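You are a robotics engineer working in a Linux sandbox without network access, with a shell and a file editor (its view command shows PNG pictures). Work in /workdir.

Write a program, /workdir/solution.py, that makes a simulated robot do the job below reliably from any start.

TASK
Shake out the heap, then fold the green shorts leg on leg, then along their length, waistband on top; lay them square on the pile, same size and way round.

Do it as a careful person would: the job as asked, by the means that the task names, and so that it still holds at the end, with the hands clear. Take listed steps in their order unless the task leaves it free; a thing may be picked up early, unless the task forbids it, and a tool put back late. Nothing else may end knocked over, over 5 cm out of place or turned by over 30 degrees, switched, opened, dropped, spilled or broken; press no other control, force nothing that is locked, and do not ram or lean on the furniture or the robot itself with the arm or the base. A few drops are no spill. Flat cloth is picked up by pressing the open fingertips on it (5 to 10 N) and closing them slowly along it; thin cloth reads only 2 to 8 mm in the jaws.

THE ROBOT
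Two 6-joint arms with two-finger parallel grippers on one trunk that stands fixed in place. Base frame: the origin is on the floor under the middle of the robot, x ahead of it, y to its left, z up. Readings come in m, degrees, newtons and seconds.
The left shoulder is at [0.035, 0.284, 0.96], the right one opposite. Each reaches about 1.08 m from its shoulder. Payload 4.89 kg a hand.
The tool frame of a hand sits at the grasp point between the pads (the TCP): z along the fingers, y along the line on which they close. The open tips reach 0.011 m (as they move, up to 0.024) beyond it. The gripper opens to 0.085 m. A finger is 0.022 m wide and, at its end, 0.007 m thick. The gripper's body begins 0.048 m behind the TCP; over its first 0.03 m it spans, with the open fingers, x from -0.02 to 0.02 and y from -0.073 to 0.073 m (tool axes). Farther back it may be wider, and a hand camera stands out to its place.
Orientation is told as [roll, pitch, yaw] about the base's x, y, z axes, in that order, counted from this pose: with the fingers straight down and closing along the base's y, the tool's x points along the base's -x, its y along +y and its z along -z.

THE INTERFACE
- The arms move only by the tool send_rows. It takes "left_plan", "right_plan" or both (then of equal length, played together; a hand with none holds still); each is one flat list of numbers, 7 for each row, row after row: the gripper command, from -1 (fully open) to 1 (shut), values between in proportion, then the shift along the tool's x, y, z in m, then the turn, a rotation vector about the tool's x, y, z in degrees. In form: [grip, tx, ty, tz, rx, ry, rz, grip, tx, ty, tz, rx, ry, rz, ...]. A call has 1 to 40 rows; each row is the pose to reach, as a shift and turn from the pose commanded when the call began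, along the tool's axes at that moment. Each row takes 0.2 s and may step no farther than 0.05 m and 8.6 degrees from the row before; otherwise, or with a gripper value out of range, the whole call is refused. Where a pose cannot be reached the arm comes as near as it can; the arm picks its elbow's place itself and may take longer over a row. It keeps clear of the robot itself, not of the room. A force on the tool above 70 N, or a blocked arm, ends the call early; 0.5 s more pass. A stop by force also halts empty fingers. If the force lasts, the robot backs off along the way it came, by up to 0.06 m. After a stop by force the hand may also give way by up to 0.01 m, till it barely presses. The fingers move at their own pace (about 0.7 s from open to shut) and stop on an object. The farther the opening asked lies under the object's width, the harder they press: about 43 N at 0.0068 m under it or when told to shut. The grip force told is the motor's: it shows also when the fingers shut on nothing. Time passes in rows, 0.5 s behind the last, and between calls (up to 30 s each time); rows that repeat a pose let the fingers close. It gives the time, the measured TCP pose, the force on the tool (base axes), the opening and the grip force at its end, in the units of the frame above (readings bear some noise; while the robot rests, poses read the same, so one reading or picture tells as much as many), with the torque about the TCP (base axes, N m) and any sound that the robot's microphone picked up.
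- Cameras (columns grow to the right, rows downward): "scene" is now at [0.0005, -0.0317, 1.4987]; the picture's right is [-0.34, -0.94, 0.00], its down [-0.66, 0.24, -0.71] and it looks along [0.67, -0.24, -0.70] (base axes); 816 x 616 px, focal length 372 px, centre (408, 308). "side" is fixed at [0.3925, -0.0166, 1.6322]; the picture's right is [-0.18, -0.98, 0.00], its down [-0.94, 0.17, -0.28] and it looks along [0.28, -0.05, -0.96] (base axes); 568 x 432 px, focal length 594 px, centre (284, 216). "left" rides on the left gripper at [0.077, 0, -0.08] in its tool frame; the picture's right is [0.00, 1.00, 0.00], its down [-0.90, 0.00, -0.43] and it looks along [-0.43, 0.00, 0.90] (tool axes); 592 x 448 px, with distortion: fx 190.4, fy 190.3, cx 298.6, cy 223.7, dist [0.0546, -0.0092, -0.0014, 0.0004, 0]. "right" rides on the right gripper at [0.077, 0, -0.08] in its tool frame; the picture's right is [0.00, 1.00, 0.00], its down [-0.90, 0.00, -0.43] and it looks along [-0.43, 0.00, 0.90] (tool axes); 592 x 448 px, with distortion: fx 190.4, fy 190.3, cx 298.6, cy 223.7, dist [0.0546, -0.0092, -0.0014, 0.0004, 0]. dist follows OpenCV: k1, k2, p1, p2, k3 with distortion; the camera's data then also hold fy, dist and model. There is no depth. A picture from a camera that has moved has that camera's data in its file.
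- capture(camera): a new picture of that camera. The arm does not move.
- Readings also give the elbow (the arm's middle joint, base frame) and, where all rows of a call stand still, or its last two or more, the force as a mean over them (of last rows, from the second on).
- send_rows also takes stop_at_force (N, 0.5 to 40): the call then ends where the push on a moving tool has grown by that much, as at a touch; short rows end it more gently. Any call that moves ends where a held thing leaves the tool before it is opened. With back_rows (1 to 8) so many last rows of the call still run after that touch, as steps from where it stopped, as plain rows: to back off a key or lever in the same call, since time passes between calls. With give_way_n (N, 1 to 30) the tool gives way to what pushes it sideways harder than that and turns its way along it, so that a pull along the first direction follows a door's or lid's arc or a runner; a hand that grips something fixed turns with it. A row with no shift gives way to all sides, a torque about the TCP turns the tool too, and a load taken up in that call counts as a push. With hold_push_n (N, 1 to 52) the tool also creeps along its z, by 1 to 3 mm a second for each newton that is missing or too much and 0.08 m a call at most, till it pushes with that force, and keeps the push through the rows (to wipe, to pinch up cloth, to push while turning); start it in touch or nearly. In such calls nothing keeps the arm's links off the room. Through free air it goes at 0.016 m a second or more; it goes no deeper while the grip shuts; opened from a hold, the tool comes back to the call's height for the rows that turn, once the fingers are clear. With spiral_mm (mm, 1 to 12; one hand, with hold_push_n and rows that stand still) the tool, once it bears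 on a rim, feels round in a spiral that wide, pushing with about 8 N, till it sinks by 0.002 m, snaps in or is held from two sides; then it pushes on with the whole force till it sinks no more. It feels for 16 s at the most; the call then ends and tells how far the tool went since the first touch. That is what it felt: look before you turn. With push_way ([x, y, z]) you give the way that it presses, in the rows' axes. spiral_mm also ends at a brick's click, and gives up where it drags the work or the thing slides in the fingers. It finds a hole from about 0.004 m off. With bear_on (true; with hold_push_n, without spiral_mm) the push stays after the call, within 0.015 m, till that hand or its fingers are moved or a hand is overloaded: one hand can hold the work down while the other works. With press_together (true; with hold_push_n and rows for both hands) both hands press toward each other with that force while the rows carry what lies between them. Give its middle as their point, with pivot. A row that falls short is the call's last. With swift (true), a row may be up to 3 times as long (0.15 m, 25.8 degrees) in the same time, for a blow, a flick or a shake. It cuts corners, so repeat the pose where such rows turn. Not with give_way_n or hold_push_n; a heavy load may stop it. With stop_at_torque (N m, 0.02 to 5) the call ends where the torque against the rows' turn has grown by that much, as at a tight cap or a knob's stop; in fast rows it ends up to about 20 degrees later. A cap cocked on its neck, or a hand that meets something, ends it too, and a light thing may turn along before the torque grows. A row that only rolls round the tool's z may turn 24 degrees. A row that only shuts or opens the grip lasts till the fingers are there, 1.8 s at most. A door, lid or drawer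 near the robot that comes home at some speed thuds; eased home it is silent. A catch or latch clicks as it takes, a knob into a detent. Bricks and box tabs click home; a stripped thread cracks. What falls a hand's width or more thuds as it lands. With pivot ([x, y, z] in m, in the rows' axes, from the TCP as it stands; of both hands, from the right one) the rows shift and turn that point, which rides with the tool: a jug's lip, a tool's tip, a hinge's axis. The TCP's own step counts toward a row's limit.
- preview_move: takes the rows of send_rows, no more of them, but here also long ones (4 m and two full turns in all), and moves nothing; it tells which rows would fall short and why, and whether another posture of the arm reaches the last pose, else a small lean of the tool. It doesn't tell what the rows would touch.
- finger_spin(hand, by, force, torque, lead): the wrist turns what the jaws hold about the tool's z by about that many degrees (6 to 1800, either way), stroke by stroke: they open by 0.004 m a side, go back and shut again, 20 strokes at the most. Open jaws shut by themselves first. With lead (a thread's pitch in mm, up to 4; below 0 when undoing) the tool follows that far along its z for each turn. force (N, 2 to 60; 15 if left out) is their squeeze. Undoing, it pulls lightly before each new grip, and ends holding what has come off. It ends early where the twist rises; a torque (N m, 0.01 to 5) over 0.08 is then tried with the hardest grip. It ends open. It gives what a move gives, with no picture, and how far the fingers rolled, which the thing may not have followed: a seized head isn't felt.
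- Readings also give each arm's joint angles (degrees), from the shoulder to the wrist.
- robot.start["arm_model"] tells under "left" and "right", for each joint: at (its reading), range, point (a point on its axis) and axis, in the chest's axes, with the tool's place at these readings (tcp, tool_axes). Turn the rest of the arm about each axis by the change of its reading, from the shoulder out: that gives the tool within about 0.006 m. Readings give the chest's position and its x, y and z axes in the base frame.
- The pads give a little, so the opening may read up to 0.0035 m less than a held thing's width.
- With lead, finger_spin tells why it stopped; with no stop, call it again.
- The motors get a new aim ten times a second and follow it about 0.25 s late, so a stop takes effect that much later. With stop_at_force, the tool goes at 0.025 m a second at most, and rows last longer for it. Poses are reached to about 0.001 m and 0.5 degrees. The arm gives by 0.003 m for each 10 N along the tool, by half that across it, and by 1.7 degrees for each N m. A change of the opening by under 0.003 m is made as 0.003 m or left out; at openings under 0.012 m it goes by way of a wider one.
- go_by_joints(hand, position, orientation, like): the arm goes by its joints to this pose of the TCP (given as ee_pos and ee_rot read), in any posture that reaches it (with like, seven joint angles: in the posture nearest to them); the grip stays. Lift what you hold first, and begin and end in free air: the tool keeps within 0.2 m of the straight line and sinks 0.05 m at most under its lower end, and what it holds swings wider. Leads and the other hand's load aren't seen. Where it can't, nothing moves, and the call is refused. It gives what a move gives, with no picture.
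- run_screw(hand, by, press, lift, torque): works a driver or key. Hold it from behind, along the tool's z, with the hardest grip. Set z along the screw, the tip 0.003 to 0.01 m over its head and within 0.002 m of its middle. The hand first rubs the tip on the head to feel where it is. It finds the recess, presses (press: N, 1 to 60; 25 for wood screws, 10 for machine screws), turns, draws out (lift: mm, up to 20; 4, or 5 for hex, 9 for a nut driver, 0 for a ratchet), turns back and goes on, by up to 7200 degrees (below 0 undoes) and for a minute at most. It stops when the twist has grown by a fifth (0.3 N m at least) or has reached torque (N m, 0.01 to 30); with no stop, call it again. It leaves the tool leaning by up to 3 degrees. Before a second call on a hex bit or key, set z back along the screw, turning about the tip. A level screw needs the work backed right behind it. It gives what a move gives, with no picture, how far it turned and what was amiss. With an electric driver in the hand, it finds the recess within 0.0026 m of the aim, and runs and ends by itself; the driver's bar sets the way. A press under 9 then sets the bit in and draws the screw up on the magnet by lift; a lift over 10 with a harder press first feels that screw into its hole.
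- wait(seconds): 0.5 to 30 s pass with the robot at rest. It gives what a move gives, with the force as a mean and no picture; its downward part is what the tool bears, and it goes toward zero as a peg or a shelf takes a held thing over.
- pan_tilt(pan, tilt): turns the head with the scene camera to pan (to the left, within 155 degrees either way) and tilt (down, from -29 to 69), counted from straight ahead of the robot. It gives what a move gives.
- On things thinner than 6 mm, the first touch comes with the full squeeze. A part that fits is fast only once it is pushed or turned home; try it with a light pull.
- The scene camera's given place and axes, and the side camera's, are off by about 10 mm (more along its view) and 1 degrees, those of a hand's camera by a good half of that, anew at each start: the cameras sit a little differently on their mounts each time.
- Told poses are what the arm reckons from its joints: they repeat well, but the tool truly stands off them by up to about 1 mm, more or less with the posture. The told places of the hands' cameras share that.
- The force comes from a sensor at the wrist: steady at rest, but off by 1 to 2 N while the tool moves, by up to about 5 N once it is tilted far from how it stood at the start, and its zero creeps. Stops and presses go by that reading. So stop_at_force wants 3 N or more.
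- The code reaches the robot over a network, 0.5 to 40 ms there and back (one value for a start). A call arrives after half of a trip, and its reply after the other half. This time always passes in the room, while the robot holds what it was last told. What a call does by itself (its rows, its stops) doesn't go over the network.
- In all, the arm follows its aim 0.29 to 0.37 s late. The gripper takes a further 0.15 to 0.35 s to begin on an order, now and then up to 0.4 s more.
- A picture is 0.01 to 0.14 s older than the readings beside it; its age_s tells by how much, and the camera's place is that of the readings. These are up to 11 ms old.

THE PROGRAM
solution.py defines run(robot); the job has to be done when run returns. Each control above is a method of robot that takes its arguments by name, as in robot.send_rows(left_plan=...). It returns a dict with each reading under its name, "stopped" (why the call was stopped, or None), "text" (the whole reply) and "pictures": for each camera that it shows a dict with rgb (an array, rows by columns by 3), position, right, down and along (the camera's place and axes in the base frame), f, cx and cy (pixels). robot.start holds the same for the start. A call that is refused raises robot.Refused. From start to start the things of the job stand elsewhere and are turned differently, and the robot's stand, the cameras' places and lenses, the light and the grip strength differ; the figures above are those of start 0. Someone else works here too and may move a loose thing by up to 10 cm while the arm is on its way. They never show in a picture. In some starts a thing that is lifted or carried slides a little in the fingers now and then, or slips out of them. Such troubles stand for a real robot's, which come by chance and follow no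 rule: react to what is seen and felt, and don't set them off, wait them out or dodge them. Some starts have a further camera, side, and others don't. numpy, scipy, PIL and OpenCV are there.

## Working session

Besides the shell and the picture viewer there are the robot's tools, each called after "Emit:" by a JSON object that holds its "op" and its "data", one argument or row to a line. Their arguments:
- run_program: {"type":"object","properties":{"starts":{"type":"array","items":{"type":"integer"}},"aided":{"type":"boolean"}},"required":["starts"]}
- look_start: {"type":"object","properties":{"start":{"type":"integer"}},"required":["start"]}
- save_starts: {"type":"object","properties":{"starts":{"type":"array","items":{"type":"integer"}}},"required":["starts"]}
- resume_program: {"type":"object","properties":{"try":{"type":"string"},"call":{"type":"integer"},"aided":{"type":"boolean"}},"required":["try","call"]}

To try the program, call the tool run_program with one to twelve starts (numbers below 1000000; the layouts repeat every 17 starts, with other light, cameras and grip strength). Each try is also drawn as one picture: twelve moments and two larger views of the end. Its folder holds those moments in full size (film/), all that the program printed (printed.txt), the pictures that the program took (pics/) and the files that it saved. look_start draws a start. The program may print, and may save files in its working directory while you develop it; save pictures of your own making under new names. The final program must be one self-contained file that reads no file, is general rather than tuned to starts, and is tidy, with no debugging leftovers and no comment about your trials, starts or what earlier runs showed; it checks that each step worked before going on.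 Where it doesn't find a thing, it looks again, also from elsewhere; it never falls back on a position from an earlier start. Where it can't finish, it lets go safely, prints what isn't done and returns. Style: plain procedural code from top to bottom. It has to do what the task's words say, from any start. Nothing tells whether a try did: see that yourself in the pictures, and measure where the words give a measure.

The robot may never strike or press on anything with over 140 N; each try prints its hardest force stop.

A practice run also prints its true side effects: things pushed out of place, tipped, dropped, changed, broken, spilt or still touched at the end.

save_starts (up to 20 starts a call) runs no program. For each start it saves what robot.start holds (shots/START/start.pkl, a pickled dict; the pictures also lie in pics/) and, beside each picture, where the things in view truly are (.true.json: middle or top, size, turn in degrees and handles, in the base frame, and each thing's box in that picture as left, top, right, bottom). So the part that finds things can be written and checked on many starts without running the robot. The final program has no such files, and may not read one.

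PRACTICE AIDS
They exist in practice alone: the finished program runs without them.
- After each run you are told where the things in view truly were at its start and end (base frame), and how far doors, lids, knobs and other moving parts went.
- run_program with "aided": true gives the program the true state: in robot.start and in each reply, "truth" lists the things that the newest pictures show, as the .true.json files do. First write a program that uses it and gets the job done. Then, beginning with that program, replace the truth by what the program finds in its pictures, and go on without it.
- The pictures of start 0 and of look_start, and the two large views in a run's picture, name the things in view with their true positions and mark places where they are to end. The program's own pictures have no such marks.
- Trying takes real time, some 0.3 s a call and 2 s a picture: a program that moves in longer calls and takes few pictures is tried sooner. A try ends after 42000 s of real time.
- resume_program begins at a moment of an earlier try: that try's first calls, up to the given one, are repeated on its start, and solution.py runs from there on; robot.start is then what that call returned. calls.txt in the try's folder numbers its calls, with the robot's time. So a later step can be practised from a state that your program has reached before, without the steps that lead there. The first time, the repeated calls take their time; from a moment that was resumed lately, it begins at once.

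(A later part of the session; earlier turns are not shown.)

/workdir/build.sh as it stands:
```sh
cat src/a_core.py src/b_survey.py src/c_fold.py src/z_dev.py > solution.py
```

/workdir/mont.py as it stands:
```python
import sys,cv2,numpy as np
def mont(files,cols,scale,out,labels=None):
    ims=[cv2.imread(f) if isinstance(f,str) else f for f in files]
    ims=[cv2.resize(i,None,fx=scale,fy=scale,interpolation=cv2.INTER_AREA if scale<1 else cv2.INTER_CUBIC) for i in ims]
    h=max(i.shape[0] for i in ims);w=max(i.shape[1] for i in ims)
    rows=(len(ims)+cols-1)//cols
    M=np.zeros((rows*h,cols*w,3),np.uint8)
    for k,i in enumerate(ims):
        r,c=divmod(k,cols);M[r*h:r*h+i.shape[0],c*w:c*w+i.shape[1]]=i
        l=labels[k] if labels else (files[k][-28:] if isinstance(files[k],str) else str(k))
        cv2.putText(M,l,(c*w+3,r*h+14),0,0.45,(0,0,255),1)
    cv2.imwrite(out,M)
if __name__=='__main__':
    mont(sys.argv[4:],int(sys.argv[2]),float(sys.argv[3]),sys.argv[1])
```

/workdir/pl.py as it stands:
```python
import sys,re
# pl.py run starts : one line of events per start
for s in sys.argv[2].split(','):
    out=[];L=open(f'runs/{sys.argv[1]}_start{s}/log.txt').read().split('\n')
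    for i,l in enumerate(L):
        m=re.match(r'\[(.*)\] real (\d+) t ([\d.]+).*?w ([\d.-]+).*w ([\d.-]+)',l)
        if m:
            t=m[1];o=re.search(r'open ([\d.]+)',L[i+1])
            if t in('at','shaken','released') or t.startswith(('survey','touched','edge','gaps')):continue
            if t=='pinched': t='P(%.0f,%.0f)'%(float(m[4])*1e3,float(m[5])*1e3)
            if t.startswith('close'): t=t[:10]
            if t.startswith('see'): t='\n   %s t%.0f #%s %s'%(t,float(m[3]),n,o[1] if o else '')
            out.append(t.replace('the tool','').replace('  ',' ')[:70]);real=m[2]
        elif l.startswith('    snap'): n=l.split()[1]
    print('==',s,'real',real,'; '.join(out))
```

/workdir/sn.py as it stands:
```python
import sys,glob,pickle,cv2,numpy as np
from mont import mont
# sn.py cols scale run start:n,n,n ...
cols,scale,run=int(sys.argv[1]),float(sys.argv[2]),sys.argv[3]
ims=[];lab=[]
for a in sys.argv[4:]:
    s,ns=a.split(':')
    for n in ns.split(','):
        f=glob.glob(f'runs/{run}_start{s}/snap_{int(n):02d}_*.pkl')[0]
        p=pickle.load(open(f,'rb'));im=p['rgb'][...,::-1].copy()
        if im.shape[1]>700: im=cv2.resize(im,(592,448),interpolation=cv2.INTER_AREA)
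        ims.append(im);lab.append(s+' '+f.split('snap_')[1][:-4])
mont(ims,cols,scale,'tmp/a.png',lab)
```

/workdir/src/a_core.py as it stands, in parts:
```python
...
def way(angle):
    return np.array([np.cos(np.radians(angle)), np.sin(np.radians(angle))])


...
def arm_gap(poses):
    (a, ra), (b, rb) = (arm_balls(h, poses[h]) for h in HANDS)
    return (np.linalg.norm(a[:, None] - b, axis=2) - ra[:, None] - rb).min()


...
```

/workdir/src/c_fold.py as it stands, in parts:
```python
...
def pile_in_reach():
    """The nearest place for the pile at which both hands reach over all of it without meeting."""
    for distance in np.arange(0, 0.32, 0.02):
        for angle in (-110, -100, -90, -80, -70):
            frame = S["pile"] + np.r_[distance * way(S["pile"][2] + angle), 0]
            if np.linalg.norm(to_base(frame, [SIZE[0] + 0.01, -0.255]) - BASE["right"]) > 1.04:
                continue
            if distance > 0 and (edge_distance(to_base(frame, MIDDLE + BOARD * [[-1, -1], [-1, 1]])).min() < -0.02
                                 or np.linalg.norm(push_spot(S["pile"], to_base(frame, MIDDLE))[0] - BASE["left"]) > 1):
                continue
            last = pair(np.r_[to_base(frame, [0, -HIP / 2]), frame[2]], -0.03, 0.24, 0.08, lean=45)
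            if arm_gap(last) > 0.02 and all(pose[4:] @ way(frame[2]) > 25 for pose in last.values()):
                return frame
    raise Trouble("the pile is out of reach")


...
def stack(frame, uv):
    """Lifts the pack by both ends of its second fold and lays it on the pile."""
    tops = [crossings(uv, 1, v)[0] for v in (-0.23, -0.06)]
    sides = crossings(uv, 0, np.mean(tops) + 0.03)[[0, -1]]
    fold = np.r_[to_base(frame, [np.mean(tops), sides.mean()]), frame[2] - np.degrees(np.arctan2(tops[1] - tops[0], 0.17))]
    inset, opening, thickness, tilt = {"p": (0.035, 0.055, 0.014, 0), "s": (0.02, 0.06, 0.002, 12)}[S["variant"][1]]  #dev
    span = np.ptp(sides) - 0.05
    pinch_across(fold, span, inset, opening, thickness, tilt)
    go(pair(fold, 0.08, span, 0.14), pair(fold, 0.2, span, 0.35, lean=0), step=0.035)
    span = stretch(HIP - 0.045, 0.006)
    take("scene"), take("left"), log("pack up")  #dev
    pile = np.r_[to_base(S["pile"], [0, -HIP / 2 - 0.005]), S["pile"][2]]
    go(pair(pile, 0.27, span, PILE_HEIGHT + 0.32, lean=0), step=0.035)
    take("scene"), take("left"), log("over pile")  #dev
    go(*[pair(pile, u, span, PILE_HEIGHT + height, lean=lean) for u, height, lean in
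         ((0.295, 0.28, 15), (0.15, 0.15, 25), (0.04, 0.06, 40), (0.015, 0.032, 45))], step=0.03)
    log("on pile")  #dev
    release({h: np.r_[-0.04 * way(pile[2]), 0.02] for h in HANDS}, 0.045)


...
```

View /workdir/tmp/a.png

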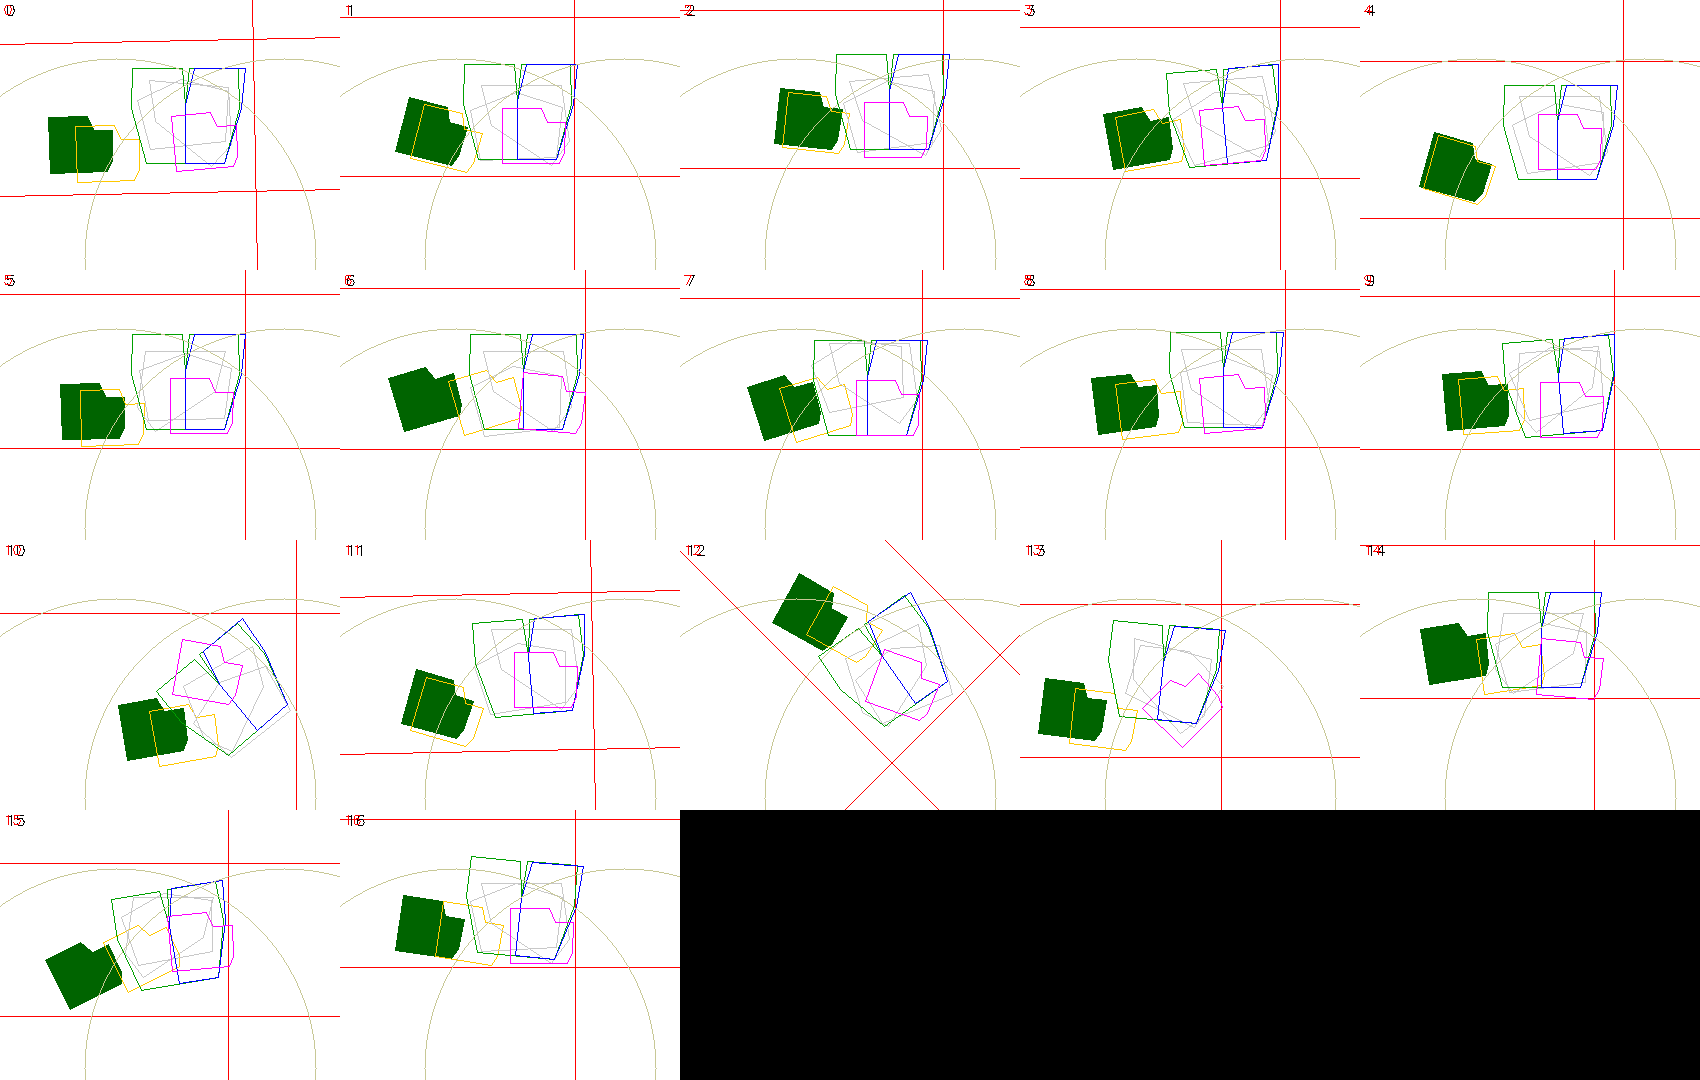

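```bash
cd /workdir && python - <<'E'
s=open('src/c_fold.py').read()
s=s.replace("""-0.03, 0.24, 0.08, lean=45)
            if arm_gap(last) > 0.02 and all(pose[4:] @ way(frame[2]) > 25 for pose in last.values()):""","""-0.03, 0.24, 0.08, lean=30)
            if arm_gap(last) > 0.02 and all(pose[4:] @ way(frame[2]) > 5 for pose in last.values()):""")
s=s.replace("((0.295, 0.28, 15), (0.15, 0.15, 25), (0.04, 0.06, 40), (0.015, 0.032, 45))","((0.295, 0.28, 15), (0.15, 0.15, 25), (0.04, 0.06, 30), (0.015, 0.032, 30))")
open('src/c_fold.py','w').write(s)
E
sh build.sh && python mock2.py 6,7,10,11,13,14,15 mpt,es 2
```

```text
6 mpt t 177 calls 86 [10, 14, 16, 54, 21, 13, 22, 27, 17]
6 es t 177 calls 86 [10, 14, 16, 54, 21, 13, 22, 27, 17]
7 mpt t 173 calls 85 [10, 14, 16, 53, 21, 13, 22, 23, 17]
7 es t 173 calls 85 [10, 14, 16, 53, 21, 13, 22, 23, 17]
10 mpt t 178 calls 84 [13, 13, 17, 53, 21, 15, 22, 22, 17]
       ('look', 'right') (-0.054, [0.34, -0.24, 1.01, 81.54, 19.01, 7.34])
10 es t 179 calls 84 [13, 13, 17, 53, 21, 15, 23, 22, 17]
       ('look', 'right') (-0.054, [0.34, -0.24, 1.01, 81.54, 19.01, 7.34])
11 mpt t 172 calls 84 [10, 14, 16, 54, 21, 13, 21, 22, 17]
11 es t 172 calls 84 [10, 14, 16, 54, 21, 13, 22, 22, 17]
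13 mpt t 174 calls 85 [10, 14, 16, 54, 21, 11, 22, 25, 17]
13 es t 174 calls 85 [10, 14, 16, 54, 21, 11, 22, 25, 17]
       ('fold_in_length', 'left') (-0.019, [0.36, 0.2, 1.07, -44.99, 21.75, -7.54])
14 mpt t 174 calls 85 [10, 14, 16, 53, 20, 13, 22, 26, 17]
       ('lay_flat', 'right') (-0.017, [1.06, -0.09, 1.22, 90.02, 75.95, 14.47])
14 es t 174 calls 85 [10, 14, 16, 53, 20, 13, 22, 26, 17]
       ('lay_flat', 'right') (-0.017, [1.06, -0.09, 1.22, 90.02, 75.95, 14.47])
15 mpt t 176 calls 85 [10, 14, 16, 53, 20, 15, 22, 25, 17]
15 es t 177 calls 85 [10, 14, 16, 53, 20, 15, 22, 25, 17]
```

View /workdir/tmp/a.png

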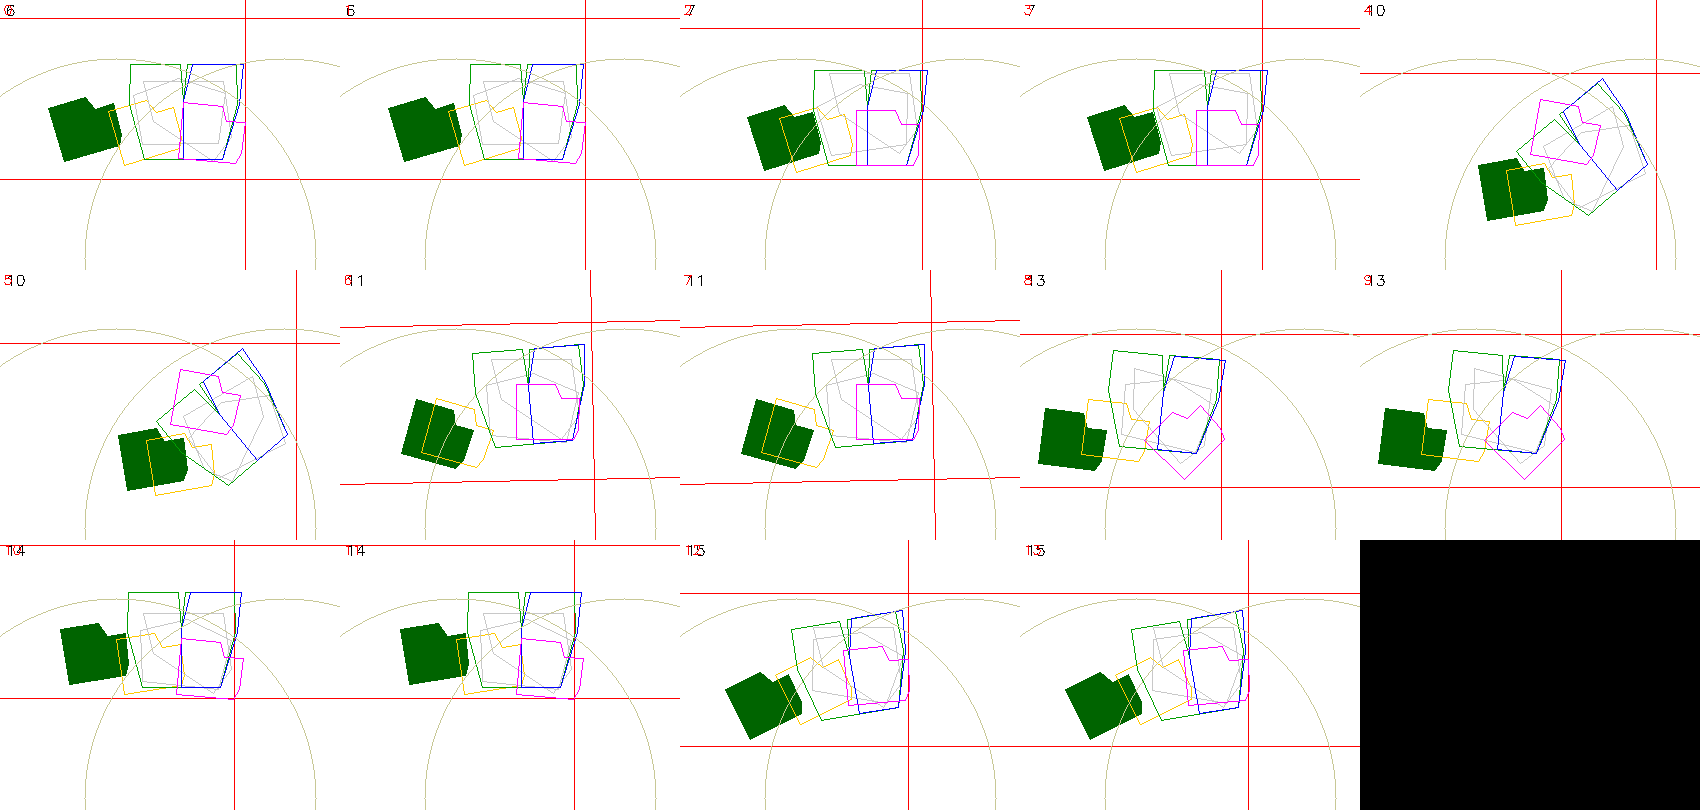

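```bash
cd /workdir && sed -i 's/for angle in (-110, -100, -90, -80, -70):/for angle in range(-120, -69, 10):/; s/\[-1, 1\]\])).min() < -0.02/[-1, 1]])).min() < -0.06/' src/c_fold.py && sh build.sh && python mock2.py 0,2,6,7,13,14,15,16 ost 2
```

```text
0 ost t 173 calls 84 [10, 14, 16, 54, 21, 13, 22, 22, 17]
2 ost t 168 calls 84 [10, 14, 16, 54, 20, 11, 22, 20, 17]
6 ost t 176 calls 86 [10, 14, 16, 54, 21, 13, 22, 25, 17]
7 ost t 172 calls 84 [10, 14, 16, 53, 21, 13, 22, 22, 17]
13 ost t 174 calls 84 [10, 14, 16, 54, 21, 11, 22, 22, 18]
14 ost t 174 calls 85 [10, 14, 16, 53, 20, 13, 22, 25, 17]
       ('lay_flat', 'right') (-0.017, [1.06, -0.09, 1.22, 90.02, 75.95, 14.47])
15 ost t 177 calls 85 [10, 14, 16, 53, 20, 15, 22, 25, 17]
16 ost t 169 calls 84 [10, 14, 16, 53, 20, 11, 21, 22, 16]
```

View /workdir/tmp/a.png

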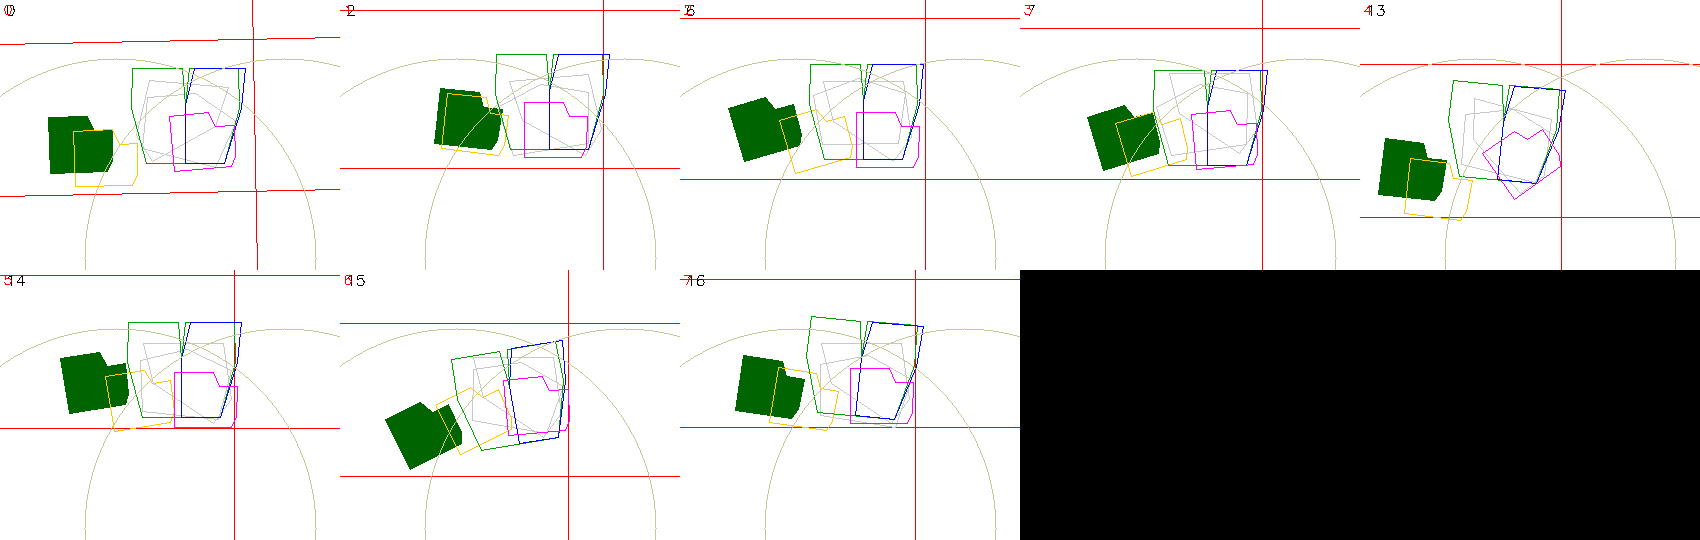

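Emit:
{"op": "run_program", "data": {
  "starts": [0,1,2,3,4,5,7,10,12,13,14,16],
  "aided": true
}}

```text
start 0: the program ran to its end; ended at 216 s after 104 calls; force stops 0; side effects: none; picture: runs/010_start0/film.png
truly, at the start (base frame, m): green hiking shorts middle [0.713, -0.07, 0.773], its own corners (two of the hem, then the upper outer ends) [[0.668, -0.052, 0.741], [0.653, -0.168, 0.741], [0.758, -0.201, 0.745], [0.809, -0.059, 0.743]], the middle of its top edge [0.721, -0.149, 0.741], 19% lying open
truly, at the end (base frame, m): green hiking shorts middle [0.617, 0.627, 0.793], its own corners (two of the hem, then the upper outer ends) [[0.714, 0.731, 0.759], [0.622, 0.387, 0.791], [0.728, 0.609, 0.849], [0.757, 0.666, 0.782]], the middle of its top edge [0.703, 0.772, 0.763], 30% lying open; folded green shorts middle [0.641, 0.558, 0.773], turned -90.0 degrees; folded green shorts middle [0.633, 0.557, 0.757], turned -93.0 degrees; pile board middle [0.645, 0.563, 0.744], turned -92.0 degrees

start 1: the program ran to its end; ended at 238 s after 115 calls; force stops 0; side effects: none; picture: runs/010_start1/film.png
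truly, at the start (base frame, m): green hiking shorts middle [0.767, 0.003, 0.773], its own corners (two of the hem, then the upper outer ends) [[0.72, 0.015, 0.741], [0.721, -0.102, 0.741], [0.829, -0.121, 0.745], [0.861, 0.027, 0.743]], the middle of its top edge [0.785, -0.074, 0.741], 19% lying open; folded green shorts middle [0.671, 0.523, 0.773], turned -104.0 degrees; folded green shorts middle [0.671, 0.534, 0.757], turned -107.0 degrees; pile board middle [0.676, 0.528, 0.744], turned -105.0 degrees
truly, at the end (base frame, m): green hiking shorts middle [0.68, 0.564, 0.794], its own corners (two of the hem, then the upper outer ends) [[0.796, 0.625, 0.756], [0.649, 0.35, 0.8], [0.76, 0.481, 0.821], [0.834, 0.55, 0.802]], the middle of its top edge [0.813, 0.64, 0.785], 29% lying open; folded green shorts middle [0.668, 0.497, 0.773], turned -115.0 degrees; folded green shorts middle [0.676, 0.513, 0.757], turned -117.0 degrees; pile board middle [0.673, 0.5, 0.744], turned -116.0 degrees

start 2: the program ran to its end; ended at 293 s after 142 calls; force stops 0; side effects: hire shorts is still touched; picture: runs/010_start2/film.png
truly, at the start (base frame, m): green hiking shorts middle [0.792, -0.047, 0.773], its own corners (two of the hem, then the upper outer ends) [[0.751, -0.021, 0.741], [0.713, -0.132, 0.741], [0.809, -0.185, 0.745], [0.888, -0.057, 0.743]], the middle of its top edge [0.783, -0.127, 0.741], 19% lying open; folded green shorts middle [0.751, 0.352, 0.773], turned -97.0 degrees; folded green shorts middle [0.744, 0.359, 0.757], turned -99.0 degrees; pile board middle [0.755, 0.357, 0.744], turned -98.0 degrees
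truly, at the end (base frame, m): green hiking shorts middle [0.928, -0.091, 0.763], its own corners (two of the hem, then the upper outer ends) [[0.97, 0.165, 0.744], [0.952, -0.275, 0.742], [0.789, -0.179, 0.748], [0.905, -0.2, 0.775]], the middle of its top edge [0.975, -0.23, 0.766], 31% lying open; pile board middle [0.755, 0.357, 0.744], turned -98.0 degrees; folded green shorts middle [0.751, 0.352, 0.773], turned -97.0 degrees; folded green shorts middle [0.744, 0.359, 0.757], turned -99.0 degrees
Not done: the waistband does not show

start 3: the program ran to its end; ended at 270 s after 124 calls; force stops 0; side effects: none; picture: runs/010_start3/film.png
truly, at the start (base frame, m): green hiking shorts middle [0.692, -0.054, 0.773], its own corners (two of the hem, then the upper outer ends) [[0.652, -0.026, 0.741], [0.611, -0.136, 0.741], [0.705, -0.192, 0.745], [0.788, -0.066, 0.743]], the middle of its top edge [0.681, -0.133, 0.741], 19% lying open; folded green shorts middle [0.663, 0.394, 0.773], turned -78.0 degrees; folded green shorts middle [0.657, 0.399, 0.757], turned -80.0 degrees; pile board middle [0.665, 0.4, 0.744], turned -79.0 degrees
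truly, at the end (base frame, m): green hiking shorts middle [0.691, 0.021, 0.764], its own corners (two of the hem, then the upper outer ends) [[0.749, 0.017, 0.77], [0.693, 0.012, 0.742], [0.642, 0.039, 0.761], [0.826, -0.034, 0.748]], the middle of its top edge [0.797, 0.083, 0.759], 21% lying open
Not done: the shorts are not folded neatly

start 4: the program ran to its end; ended at 231 s after 107 calls; force stops 0; side effects: none; picture: runs/010_start4/film.png
truly, at the start (base frame, m): green hiking shorts middle [0.499, -0.086, 0.773], its own corners (two of the hem, then the upper outer ends) [[0.451, -0.086, 0.741], [0.48, -0.2, 0.741], [0.589, -0.192, 0.745], [0.585, -0.041, 0.743]], the middle of its top edge [0.536, -0.157, 0.741], 19% lying open
truly, at the end (base frame, m): green hiking shorts middle [0.633, -0.046, 0.747], its own corners (two of the hem, then the upper outer ends) [[0.685, 0.271, 0.758], [0.878, -0.285, 0.756], [0.429, -0.172, 0.745], [0.445, -0.114, 0.763]], the middle of its top edge [0.431, -0.046, 0.767], 70% lying open; folded green shorts middle [0.5, 0.517, 0.773], turned -105.0 degrees; folded green shorts middle [0.501, 0.528, 0.757], turned -108.0 degrees; pile board middle [0.505, 0.521, 0.744], turned -106.0 degrees
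Not done: the halves of the waistband do not lie on each other

start 5: the program ran to its end; ended at 262 s after 132 calls; force stops 0; side effects: none; picture: runs/010_start5/film.png
truly, at the start (base frame, m): green hiking shorts middle [0.671, -0.013, 0.773], its own corners (two of the hem, then the upper outer ends) [[0.623, -0.005, 0.741], [0.632, -0.122, 0.741], [0.741, -0.133, 0.745], [0.763, 0.016, 0.743]], the middle of its top edge [0.694, -0.089, 0.741], 19% lying open; folded green shorts middle [0.648, 0.513, 0.773], turned -87.0 degrees; folded green shorts middle [0.64, 0.512, 0.757], turned -89.0 degrees; pile board middle [0.651, 0.518, 0.744], turned -88.0 degrees
truly, at the end (base frame, m): green hiking shorts middle [1.102, 0.01, 0.764], its own corners (two of the hem, then the upper outer ends) [[1.128, -0.144, 0.741], [1.132, 0.189, 0.741], [1.074, 0.203, 0.758], [1.092, -0.038, 0.784]], the middle of its top edge [1.085, 0.063, 0.82], 21% lying open
Not done: the shorts do not lie flat

start 7: the program ran to its end; ended at 298 s after 142 calls; force stops 0; side effects: hire shorts is still touched; picture: runs/010_start7/film.png
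truly, at the start (base frame, m): green hiking shorts middle [0.694, 0.039, 0.773], its own corners (two of the hem, then the upper outer ends) [[0.646, 0.038, 0.741], [0.679, -0.075, 0.741], [0.788, -0.062, 0.745], [0.778, 0.088, 0.743]], the middle of its top edge [0.733, -0.03, 0.741], 19% lying open; folded green shorts middle [0.672, 0.459, 0.773], turned -71.0 degrees; folded green shorts middle [0.66, 0.469, 0.757], turned -74.0 degrees; pile board middle [0.674, 0.466, 0.744], turned -72.0 degrees
truly, at the end (base frame, m): green hiking shorts middle [0.902, 0.046, 0.757], its own corners (two of the hem, then the upper outer ends) [[1.012, 0.292, 0.803], [1.042, -0.249, 0.75], [0.662, -0.093, 0.75], [0.857, 0.082, 0.742]], the middle of its top edge [0.725, 0.069, 0.75], 42% lying open; pile board middle [0.674, 0.466, 0.744], turned -72.0 degrees; folded green shorts middle [0.672, 0.459, 0.773], turned -71.0 degrees; folded green shorts middle [0.66, 0.469, 0.757], turned -74.0 degrees
Not done: the waistband does not show

start 10: the program ran to its end; ended at 250 s after 119 calls; force stops 0; side effects: hire shorts is still touched; picture: runs/010_start10/film.png
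truly, at the start (base frame, m): green hiking shorts middle [0.449, -0.303, 0.773], its own corners (two of the hem, then the upper outer ends) [[0.41, -0.275, 0.741], [0.367, -0.385, 0.741], [0.461, -0.442, 0.745], [0.545, -0.316, 0.743]], the middle of its top edge [0.438, -0.382, 0.741], 19% lying open; folded green shorts middle [0.414, 0.241, 0.773], turned -78.0 degrees; pile board middle [0.416, 0.247, 0.744], turned -79.0 degrees; folded green shorts middle [0.409, 0.246, 0.757], turned -81.0 degrees
truly, at the end (base frame, m): green hiking shorts middle [0.58, -0.431, 0.988], its own corners (two of the hem, then the upper outer ends) [[0.666, -0.433, 1.244], [0.473, -0.475, 0.76], [0.548, -0.376, 0.743], [0.648, -0.451, 0.999]], the middle of its top edge [0.603, -0.35, 0.897], 12% lying open
Not done: the left hand has no cloth

start 12: the program ran to its end; ended at 244 s after 126 calls; force stops 0; side effects: hire shorts is still touched; picture: runs/010_start12/film.png
truly, at the start (base frame, m): green hiking shorts middle [0.569, -0.062, 0.773], its own corners (two of the hem, then the upper outer ends) [[0.544, -0.021, 0.741], [0.462, -0.105, 0.741], [0.526, -0.194, 0.745], [0.652, -0.111, 0.743]], the middle of its top edge [0.528, -0.13, 0.741], 18% lying open
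truly, at the end (base frame, m): green hiking shorts middle [0.749, -0.097, 0.754], its own corners (two of the hem, then the upper outer ends) [[0.917, -0.265, 0.764], [0.79, 0.174, 0.812], [0.596, -0.106, 0.749], [0.628, -0.318, 0.746]], the middle of its top edge [0.559, -0.196, 0.742], 51% lying open; folded green shorts middle [0.963, 0.334, 0.773], turned -118.0 degrees; pile board middle [0.969, 0.337, 0.744], turned -119.0 degrees; folded green shorts middle [0.962, 0.347, 0.757], turned -120.0 degrees
Not done: the waistband does not show

start 13: the program ran to its end; ended at 280 s after 129 calls; force stops 0; side effects: none; picture: runs/010_start13/film.png
truly, at the start (base frame, m): green hiking shorts middle [0.573, 0.204, 0.773], its own corners (two of the hem, then the upper outer ends) [[0.525, 0.194, 0.741], [0.578, 0.089, 0.741], [0.684, 0.121, 0.745], [0.646, 0.267, 0.743]], the middle of its top edge [0.624, 0.143, 0.741], 19% lying open; folded green shorts middle [0.489, 0.74, 0.773], turned -98.0 degrees; folded green shorts middle [0.483, 0.748, 0.757], turned -101.0 degrees; pile board middle [0.493, 0.744, 0.744], turned -99.0 degrees
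truly, at the end (base frame, m): green hiking shorts middle [0.568, 0.725, 0.771], its own corners (two of the hem, then the upper outer ends) [[0.596, 0.999, 0.755], [0.496, 0.603, 0.783], [0.671, 0.504, 0.76], [0.729, 0.869, 0.766]], the middle of its top edge [0.716, 0.689, 0.742], 48% lying open

start 14: the program ran to its end; ended at 322 s after 151 calls; force stops 0; side effects: hire shorts is still touched; picture: runs/010_start14/film.png
truly, at the start (base frame, m): green hiking shorts middle [0.802, 0.126, 0.773], its own corners (two of the hem, then the upper outer ends) [[0.757, 0.144, 0.741], [0.743, 0.027, 0.741], [0.849, -0.004, 0.745], [0.898, 0.138, 0.743]], the middle of its top edge [0.811, 0.047, 0.741], 19% lying open; folded green shorts middle [0.793, 0.517, 0.773], turned -81.0 degrees; folded green shorts middle [0.787, 0.52, 0.757], turned -84.0 degrees; pile board middle [0.796, 0.523, 0.744], turned -82.0 degrees
truly, at the end (base frame, m): green hiking shorts middle [0.892, 0.085, 0.761], its own corners (two of the hem, then the upper outer ends) [[0.988, 0.335, 0.811], [1.006, -0.188, 0.746], [0.658, -0.039, 0.744], [0.894, 0.091, 0.741]], the middle of its top edge [0.806, 0.066, 0.741], 32% lying open; pile board middle [0.796, 0.523, 0.744], turned -82.0 degrees; folded green shorts middle [0.793, 0.517, 0.773], turned -81.0 degrees; folded green shorts middle [0.787, 0.52, 0.757], turned -84.0 degrees
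Not done: the waistband does not show

start 16: the program ran to its end; ended at 287 s after 137 calls; force stops 0; side effects: none; picture: runs/010_start16/film.png
truly, at the start (base frame, m): green hiking shorts middle [0.781, 0.09, 0.773], its own corners (two of the hem, then the upper outer ends) [[0.741, 0.118, 0.741], [0.699, 0.008, 0.741], [0.793, -0.049, 0.745], [0.877, 0.077, 0.743]], the middle of its top edge [0.77, 0.011, 0.741], 19% lying open; folded green shorts middle [0.754, 0.522, 0.773], turned -98.0 degrees; folded green shorts middle [0.749, 0.53, 0.757], turned -100.0 degrees; pile board middle [0.759, 0.526, 0.744], turned -99.0 degrees
truly, at the end (base frame, m): green hiking shorts middle [0.755, 0.588, 0.793], its own corners (two of the hem, then the upper outer ends) [[0.806, 0.374, 0.774], [0.963, 0.686, 0.763], [0.614, 0.61, 0.81], [0.841, 0.506, 0.811]], the middle of its top edge [0.793, 0.63, 0.833], 38% lying open; folded green shorts middle [0.749, 0.529, 0.773], turned -96.0 degrees; folded green shorts middle [0.743, 0.536, 0.757], turned -99.0 degrees; pile board middle [0.754, 0.534, 0.744], turned -98.0 degrees
Not done: the pile does not slide
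```

```bash
cd /workdir && python pl.py 010 0,1,3,4,13,16
```

```text
== 0 real 5588 layout 0 variant mpt; stop stopped in row 2 (left hand): the force on changed by as much as ; pile [0.479 0.724 1.902] 0.0062; 
  see heap t24 #5 0.19; P(7,85); hang 0.680; P(6,7); spread; 
  see spread t72 #10 0.45; waist 1.00 error [0.015 0.011]; P(9,10); stretched 0.339 4.1; 
  see flat 0.227 t106 #12 0.92; waist 0.97 error [0.023 0.004]; P(5,35); 
  see half [-0.092 0.099] t127 #14 0.72; P(4,7); hung; legs laid; 
  see pack error 0.0158 size [0.287 0.346] t162 #18 0.3; pile [0.479 0.724 1.83 ] 0.0061; pushed [-0.057 -0.106]; pile [0.429 0.622 1.905] 0.0059; P(7,2); stretched 0.257 0.0; pack up; over pile; on pile; pile [0.422 0.629 2.14 ] 0.0100; 
  see stacked t205 #27 0.3; pushed [0.057 0.094]; pile [ 0.488 0.737 -0.595] 0.0098; end
== 1 real 6416 layout 1 variant ost; stop stopped in row 3 (left hand): the force on changed by as much as ; pile [ 0.572  0.715 -14.441] 0.0112; 
  see heap t23 #5 0.19; P(6,85); hang 0.555; P(4,8); hang 0.500; P(8,5); spread; 
  see spread t91 #12 0.65; waist 0.99 error [0.003 0.  ]; P(8,10); stretched 0.335 6.1; 
  see flat 0.213 t128 #14 0.91; waist 0.85 error [0.009 0.01 ]; P(7,35); 
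  see half [-0.079 0.094] t146 #16 0.68; P(4,6); hung; legs laid; 
  see pack error 0.0173 size [0.258 0.311] t181 #20 0.27; pile [ 0.573  0.715 -14.88 ] 0.0111; pushed [-0.042 -0.043]; pile [ 0.531  0.67 -15.543] 0.0110; P(12,4); stretched 0.239 1.2; pack up; over pile; on pile; pile [ 0.534  0.683 -15.296] 0.0102; 
  see stacked t227 #29 0.29; pushed [0.041 0.032]; pile [ 0.601  0.712 -22.238] 0.0105; end
== 3 real 7130 layout 3 variant ms; stop stopped in row 3 (left hand): the force on changed by as much as ; pile [ 0.497 0.53 11.136] 0.0084; 
  see heap t26 #5 0.19; P(5,85); hang 0.665; P(5,12); hang 0.580; P(4,10); spread; 
  see spread t93 #13 0.5; no waist; P(4,4); spread; 
  see spread t118 #16 0.67; no waist; P(7,3); spread; 
  see spread t148 #19 0.49; no waist; P(6,3); spread; 
  see spread t177 #22 0.6; waist 0.99 error [0.01 0.008]; P(10,10); stretched 0.347 2.6; 
  see flat 0.220 t211 #24 0.9; waist 0.84 error [0.029 0.003]; P(35,7); 
  see half [-0.088 0.105] t231 #26 0.67; P(6,14); hung; legs laid; 
  see pack error 0.0370 size [0.258 0.247] t270 #31 0.21; trouble the shorts are not folded neatly
== 4 real 5799 layout 4 variant op; stop stopped in row 3 (left hand): the force on changed by as much as ; pile [ 0.412  0.7  -15.702] 0.0087; 
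  see heap t25 #5 0.19; P(7,85); hang 0.545; P(6,6); spread; 
  see spread t74 #10 0.45; waist 0.87 error [0.014 0.008]; P(5,10); stretched 0.367 0.2; 
  see flat 0.142 t112 #12 0.59; no waist; trouble the shorts do not lie flat; 
  see heap t123 #14 0.59; P(4,50); hang 0.595; P(4,4); spread; 
  see spread t169 #19 0.72; waist 1.00 error [0.007 0.01 ]; P(10,6); stretched 0.345 5.5; 
  see flat 0.216 t206 #21 0.9; waist 0.96 error [0.007 0.009]; P(85,8); 
  see half [-0.066 0.089] t230 #23 0.7; trouble the halves of the waistband do not lie on each other
== 13 real 7130 layout 13 variant mp; stop stopped in row 2 (left hand): the force on changed by as much as ; pile [ 0.376 0.919 -8.575] 0.0103; 
  see heap t24 #5 0.19; P(8,85); hang 0.600; P(7,6); hang 0.545; P(7,4); spread; 
  see spread t97 #12 0.54; no waist; P(6,5); spread; 
  see spread t125 #15 0.69; waist 0.98 error [0.009 0.007]; P(7,8); stretched 0.347 3.7; 
  see flat 0.213 t164 #17 0.91; waist 0.92 error [0.015 0.006]; P(8,35); 
  see half [-0.083 0.09 ] t183 #19 0.67; P(6,9); hung; legs laid; 
  see pack error 0.0208 size [0.266 0.382] t218 #23 0.31; pile [ 0.375 0.917 -8.27 ] 0.0103; pushed [-0.099 -0.126]; pile [ 0.276 0.793 -9.187] 0.0102; P(5,6); stretched 0.295 0.0; pack up; over pile; on pile; pile [ 0.327 0.777 -4.627] 0.0446; pile [ 0.33  0.775 -3.798] 0.0483; 
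  see stacked t266 #33 0.48; pushed [0.102 0.126]; pile [ 0.429 0.894 -6.644] 0.0447; pile [ 0.434 0.895 -6.479] 0.0481; end
== 16 real 6691 layout 16 variant ep; stop stopped in row 3 (left hand): the force on changed by as much as ; pile [ 0.635 0.714 -8.199] 0.0094; 
  see heap t22 #5 0.19; P(6,85); hang 0.630; P(5,7); hang 0.590; P(8,4); spread; 
  see spread t90 #12 0.57; no waist; P(4,4); spread; 
  see spread t116 #15 0.7; waist 0.99 error [0.017 0.014]; P(8,5); stretched 0.330 3.6; 
  see flat 0.197 t148 #17 0.83; waist 0.88 error [0.021 0.014]; P(7,35); 
  see half [-0.087 0.105] t170 #19 0.63; P(6,10); hung; legs laid; 
  see pack error 0.0147 size [0.326 0.305] t206 #23 0.33; pile [ 0.634 0.714 -8.149] 0.0094; pushed [-0.05 -0.152]; pile [ 0.589 0.568 -7.8 ] 0.0094; P(7,4); stretched 0.244 0.0; pack up; over pile; on pile; pile [ 0.59  0.575 -4.472] 0.0135; 
  see stacked t252 #32 0.38; pushed [0.033 0.131]; pile [ 0.628 0.728 -4.233] 0.0136; pushed [-0.006 -0.023]; pile [ 0.628 0.728 -4.413] 0.0133; pushed [-0.006 -0.023]; pile [ 0.627 0.726 -4.498] 0.0129; trouble the pile does not slide
```

```bash
cd /workdir && python pl.py 010 2,5,7,10,12,14
```

```text
== 2 real 8782 layout 2 variant ept; stop stopped in row 3 (right hand): the force on changed by as much as; pile [ 0.63  0.527 -7.409] 0.0058; 
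  see heap t23 #5 0.19; P(7,85); hang 0.590; P(6,6); spread; 
  see spread t65 #10 0.29; no waist; P(2,6); spread; 
  see spread t91 #13 0.45; no waist; P(7,6); spread; 
  see spread t116 #16 0.26; no waist; P(5,6); spread; 
  see spread t142 #19 0.23; no waist; P(5,7); trouble the waistband does not show; 
  see heap t169 #21 0.32; P(5,85); hang 0.475; P(4,8); spread; 
  see spread t215 #26 0.28; no waist; P(4,7); spread; 
  see spread t241 #29 0.29; no waist; P(4,7); spread; 
  see spread t263 #32 0.42; no waist; P(4,5); spread; 
  see spread t286 #35 0.32; no waist; P(4,3); trouble the waistband does not show
== 5 real 6763 layout 5 variant es; stop stopped in row 2 (left hand): the force on changed by as much as ; pile [0.498 0.68 1.946] 0.0089; 
  see heap t22 #5 0.19; P(5,85); hang 0.660; P(5,6); stop stopped in row 12 (right hand): the held thing left ; the command; trouble the right hand has no cloth; 
  see heap t69 #10 0.31; P(11,85); hang 0.625; P(8,2); spread; 
  see spread t110 #15 0.45; waist 0.97 error [0.01 0.003]; P(3,5); stretched 0.342 6.3; 
  see flat 0.059 t149 #18 0.23; trouble the shorts do not lie flat; 
  see heap t159 #20 0.23; P(5,50); hang 0.560; P(4,4); spread; 
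  see spread t201 #25 0.43; no waist; P(6,4); spread; 
  see spread t226 #28 0.62; waist 0.97 error [0.008 0.001]; P(5,5); stretched 0.341 5.6; 
  see flat 0.054 t259 #31 0.21; trouble the shorts do not lie flat
== 7 real 9000 layout 7 variant mst; stop stopped in row 2 (left hand): the force on changed by as much as ; pile [ 0.491 0.572 17.153] 0.0083; 
  see heap t22 #5 0.19; P(8,85); hang 0.535; P(6,5); spread; 
  see spread t67 #10 0.42; no waist; P(6,4); spread; 
  see spread t95 #13 0.4; no waist; P(5,4); spread; 
  see spread t119 #16 0.35; no waist; P(8,4); spread; 
  see spread t146 #19 0.29; no waist; P(5,4); trouble the waistband does not show; 
  see heap t169 #21 0.23; P(6,50); hang 0.625; P(4,4); spread; 
  see spread t215 #26 0.54; no waist; P(3,3); spread; 
  see spread t237 #29 0.64; no waist; P(3,8); spread; 
  see spread t265 #32 0.49; no waist; P(3,3); spread; 
  see spread t286 #35 0.44; no waist; P(3,7); trouble the waistband does not show
== 10 real 7613 layout 10 variant opt; stop stopped in row 3 (right hand): the force on changed by as much as; pile [0.249 0.381 9.935] 0.0096; 
  see heap t29 #5 0.19; P(85,8); hang 0.680; P(4,4); spread; 
  see spread t75 #10 0.53; no waist; P(4,6); spread; 
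  see spread t99 #13 0.48; no waist; P(4,5); spread; 
  see spread t122 #16 0.38; no waist; P(4,6); spread; 
  see spread t145 #19 0.36; no waist; P(4,4); trouble the waistband does not show; 
  see heap t172 #21 0.28; P(85,6); hang 0.560; P(4,5); spread; 
  see spread t216 #26 0.36; no waist; P(7,5); spread; 
  see spread t244 #29 0.49; no waist; P(50,5); trouble the left hand has no cloth
== 12 real 6523 layout 12 variant est; stop stopped in row 2 (right hand): the force on changed by as much as; pile [ 0.921  0.546 -28.817] 0.0070; 
  see heap t23 #5 0.18; P(85,7); hang 0.650; P(3,6); spread; 
  see spread t69 #10 0.64; waist 0.88 error [0.008 0.006]; P(6,10); stretched 0.338 8.4; 
  see flat 0.215 t102 #12 0.93; waist 0.96 error [0.005 0.009]; P(35,7); 
  see half [-0.074 0.091] t120 #14 0.69; trouble the halves of the waistband do not lie on each other; 
  see heap t128 #17 0.69; P(3,85); hang 0.650; P(3,5); spread; 
  see spread t172 #22 0.56; no waist; P(2,3); spread; 
  see spread t194 #25 0.63; no waist; P(2,5); spread; 
  see spread t215 #28 0.56; no waist; P(2,3); spread; 
  see spread t238 #31 0.53; no waist; P(2,7); trouble the waistband does not show
== 14 real 9161 layout 14 variant os; stop stopped in row 2 (right hand): the force on changed by as much as; pile [0.627 0.665 7.757] 0.0082; 
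  see heap t22 #5 0.19; P(10,85); hang 0.595; P(6,6); hang 0.545; P(3,5); spread; 
  see spread t88 #12 0.44; no waist; P(3,4); spread; 
  see spread t112 #15 0.53; no waist; P(3,6); spread; 
  see spread t140 #18 0.46; no waist; P(3,3); spread; 
  see spread t163 #21 0.42; no waist; P(3,8); trouble the waistband does not show; 
  see heap t187 #23 0.28; P(7,50); hang 0.620; P(6,7); spread; 
  see spread t237 #28 0.54; no waist; P(6,3); spread; 
  see spread t262 #31 0.6; no waist; P(6,5); spread; 
  see spread t288 #34 0.44; no waist; P(6,5); spread; 
  see spread t314 #37 0.34; no waist; P(6,9); trouble the waistband does not show
```

```bash
cd /workdir && ls runs/010_start0/*.pkl | sed 's/.*snap_//' | tr '\n' ' '; python sn.py 4 0.8 010 0:12,14,15,16,17,18,19,22,23,24,25,26
```

```text
01_left_layout.pkl 02_right_layout.pkl 03_scene_layout.pkl 04_left_touched.pkl 05_right_survey.pkl 06_scene_shaken.pkl 07_right_hang.pkl 08_scene_shaken.pkl 09_scene_spread.pkl 10_right_released.pkl 11_scene_shaken.pkl 12_left_released.pkl 13_left_see.pkl 14_right_released.pkl 15_scene_see.pkl 16_scene_shaken.pkl 17_scene_hung.pkl 18_right_released.pkl 19_scene_see.pkl 20_left_see.pkl 21_left_pushed.pkl 22_scene_stretched.pkl 23_left_stretched.pkl 24_scene_pack.pkl 25_left_pack.pkl 26_left_released.pkl 27_scene_pile.pkl 28_left_pushed.pkl 
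```

View /workdir/tmp/a.png

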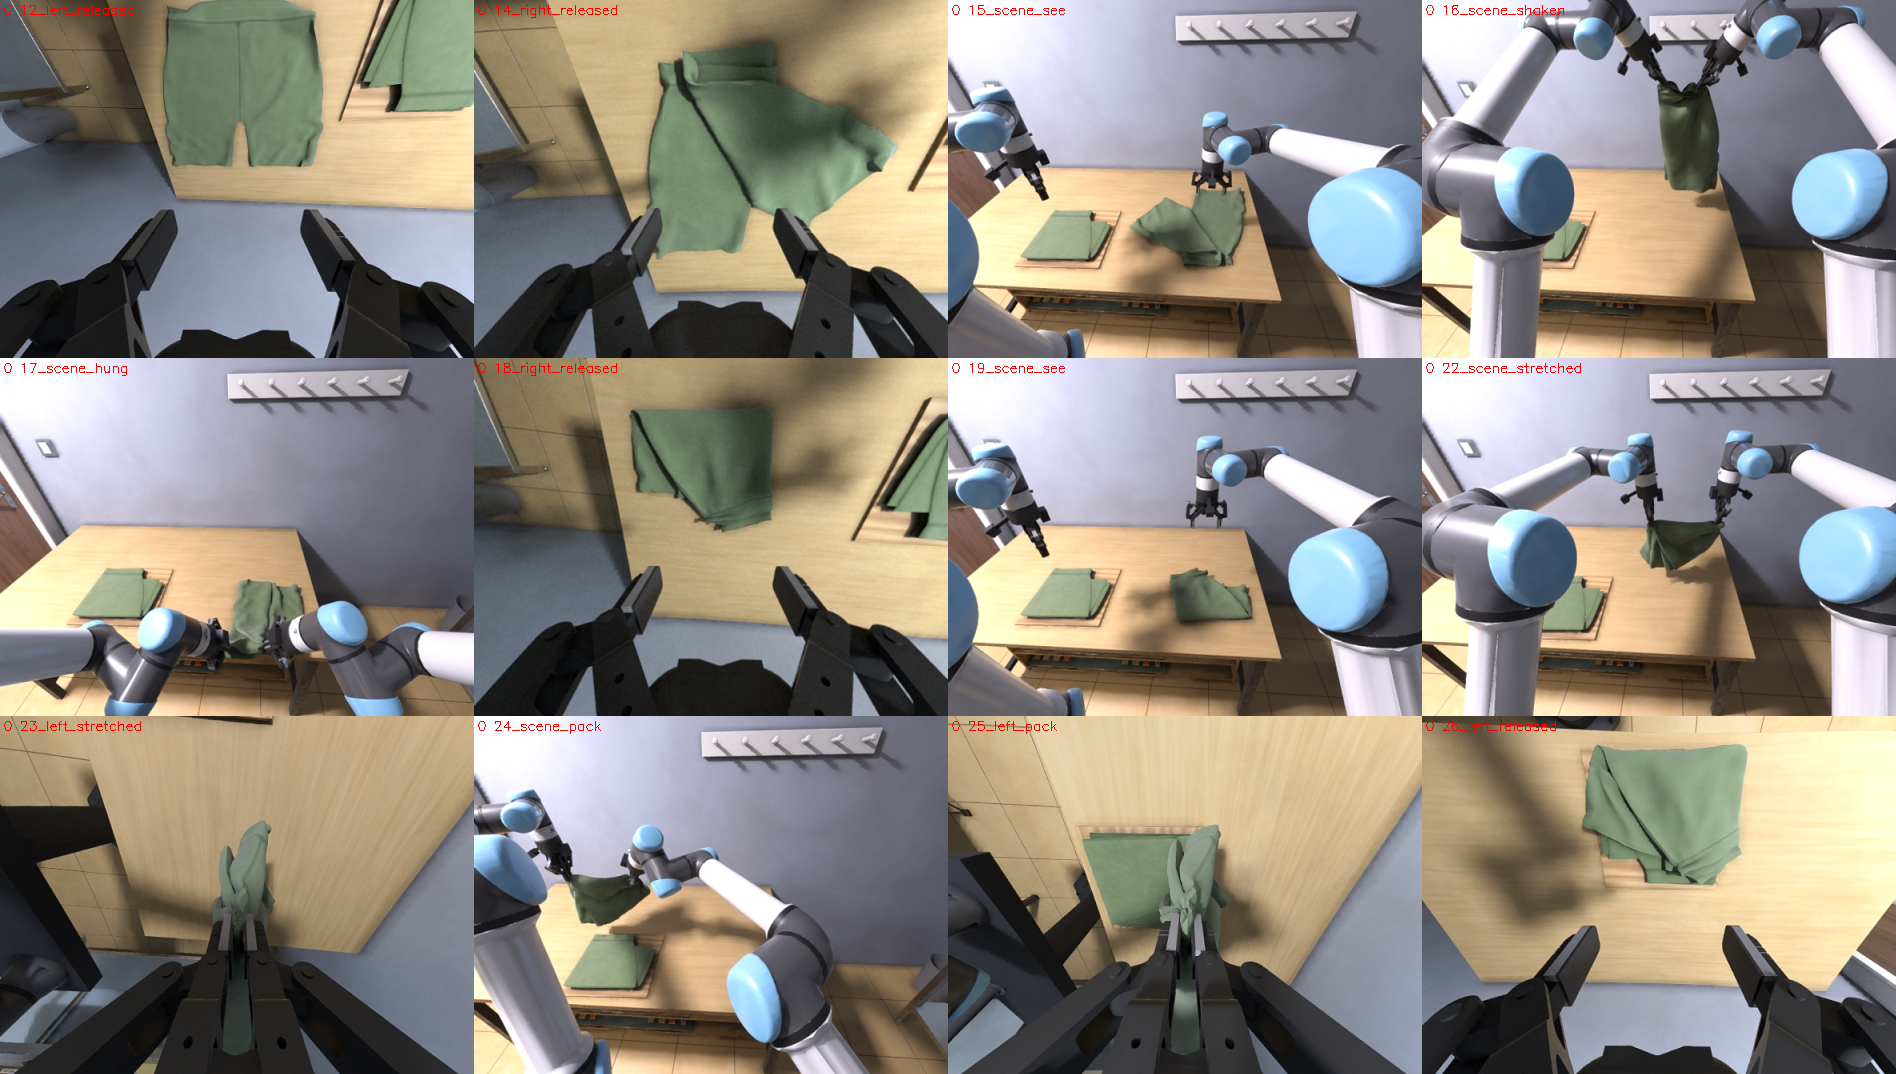

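```bash
cd /workdir && python sn.py 5 0.62 010 1:16,18,20,24,28 13:19,21,23,27,32 16:19,21,23,27,31 3:26,28,29,30 4:23
```

```text
(no output)
```

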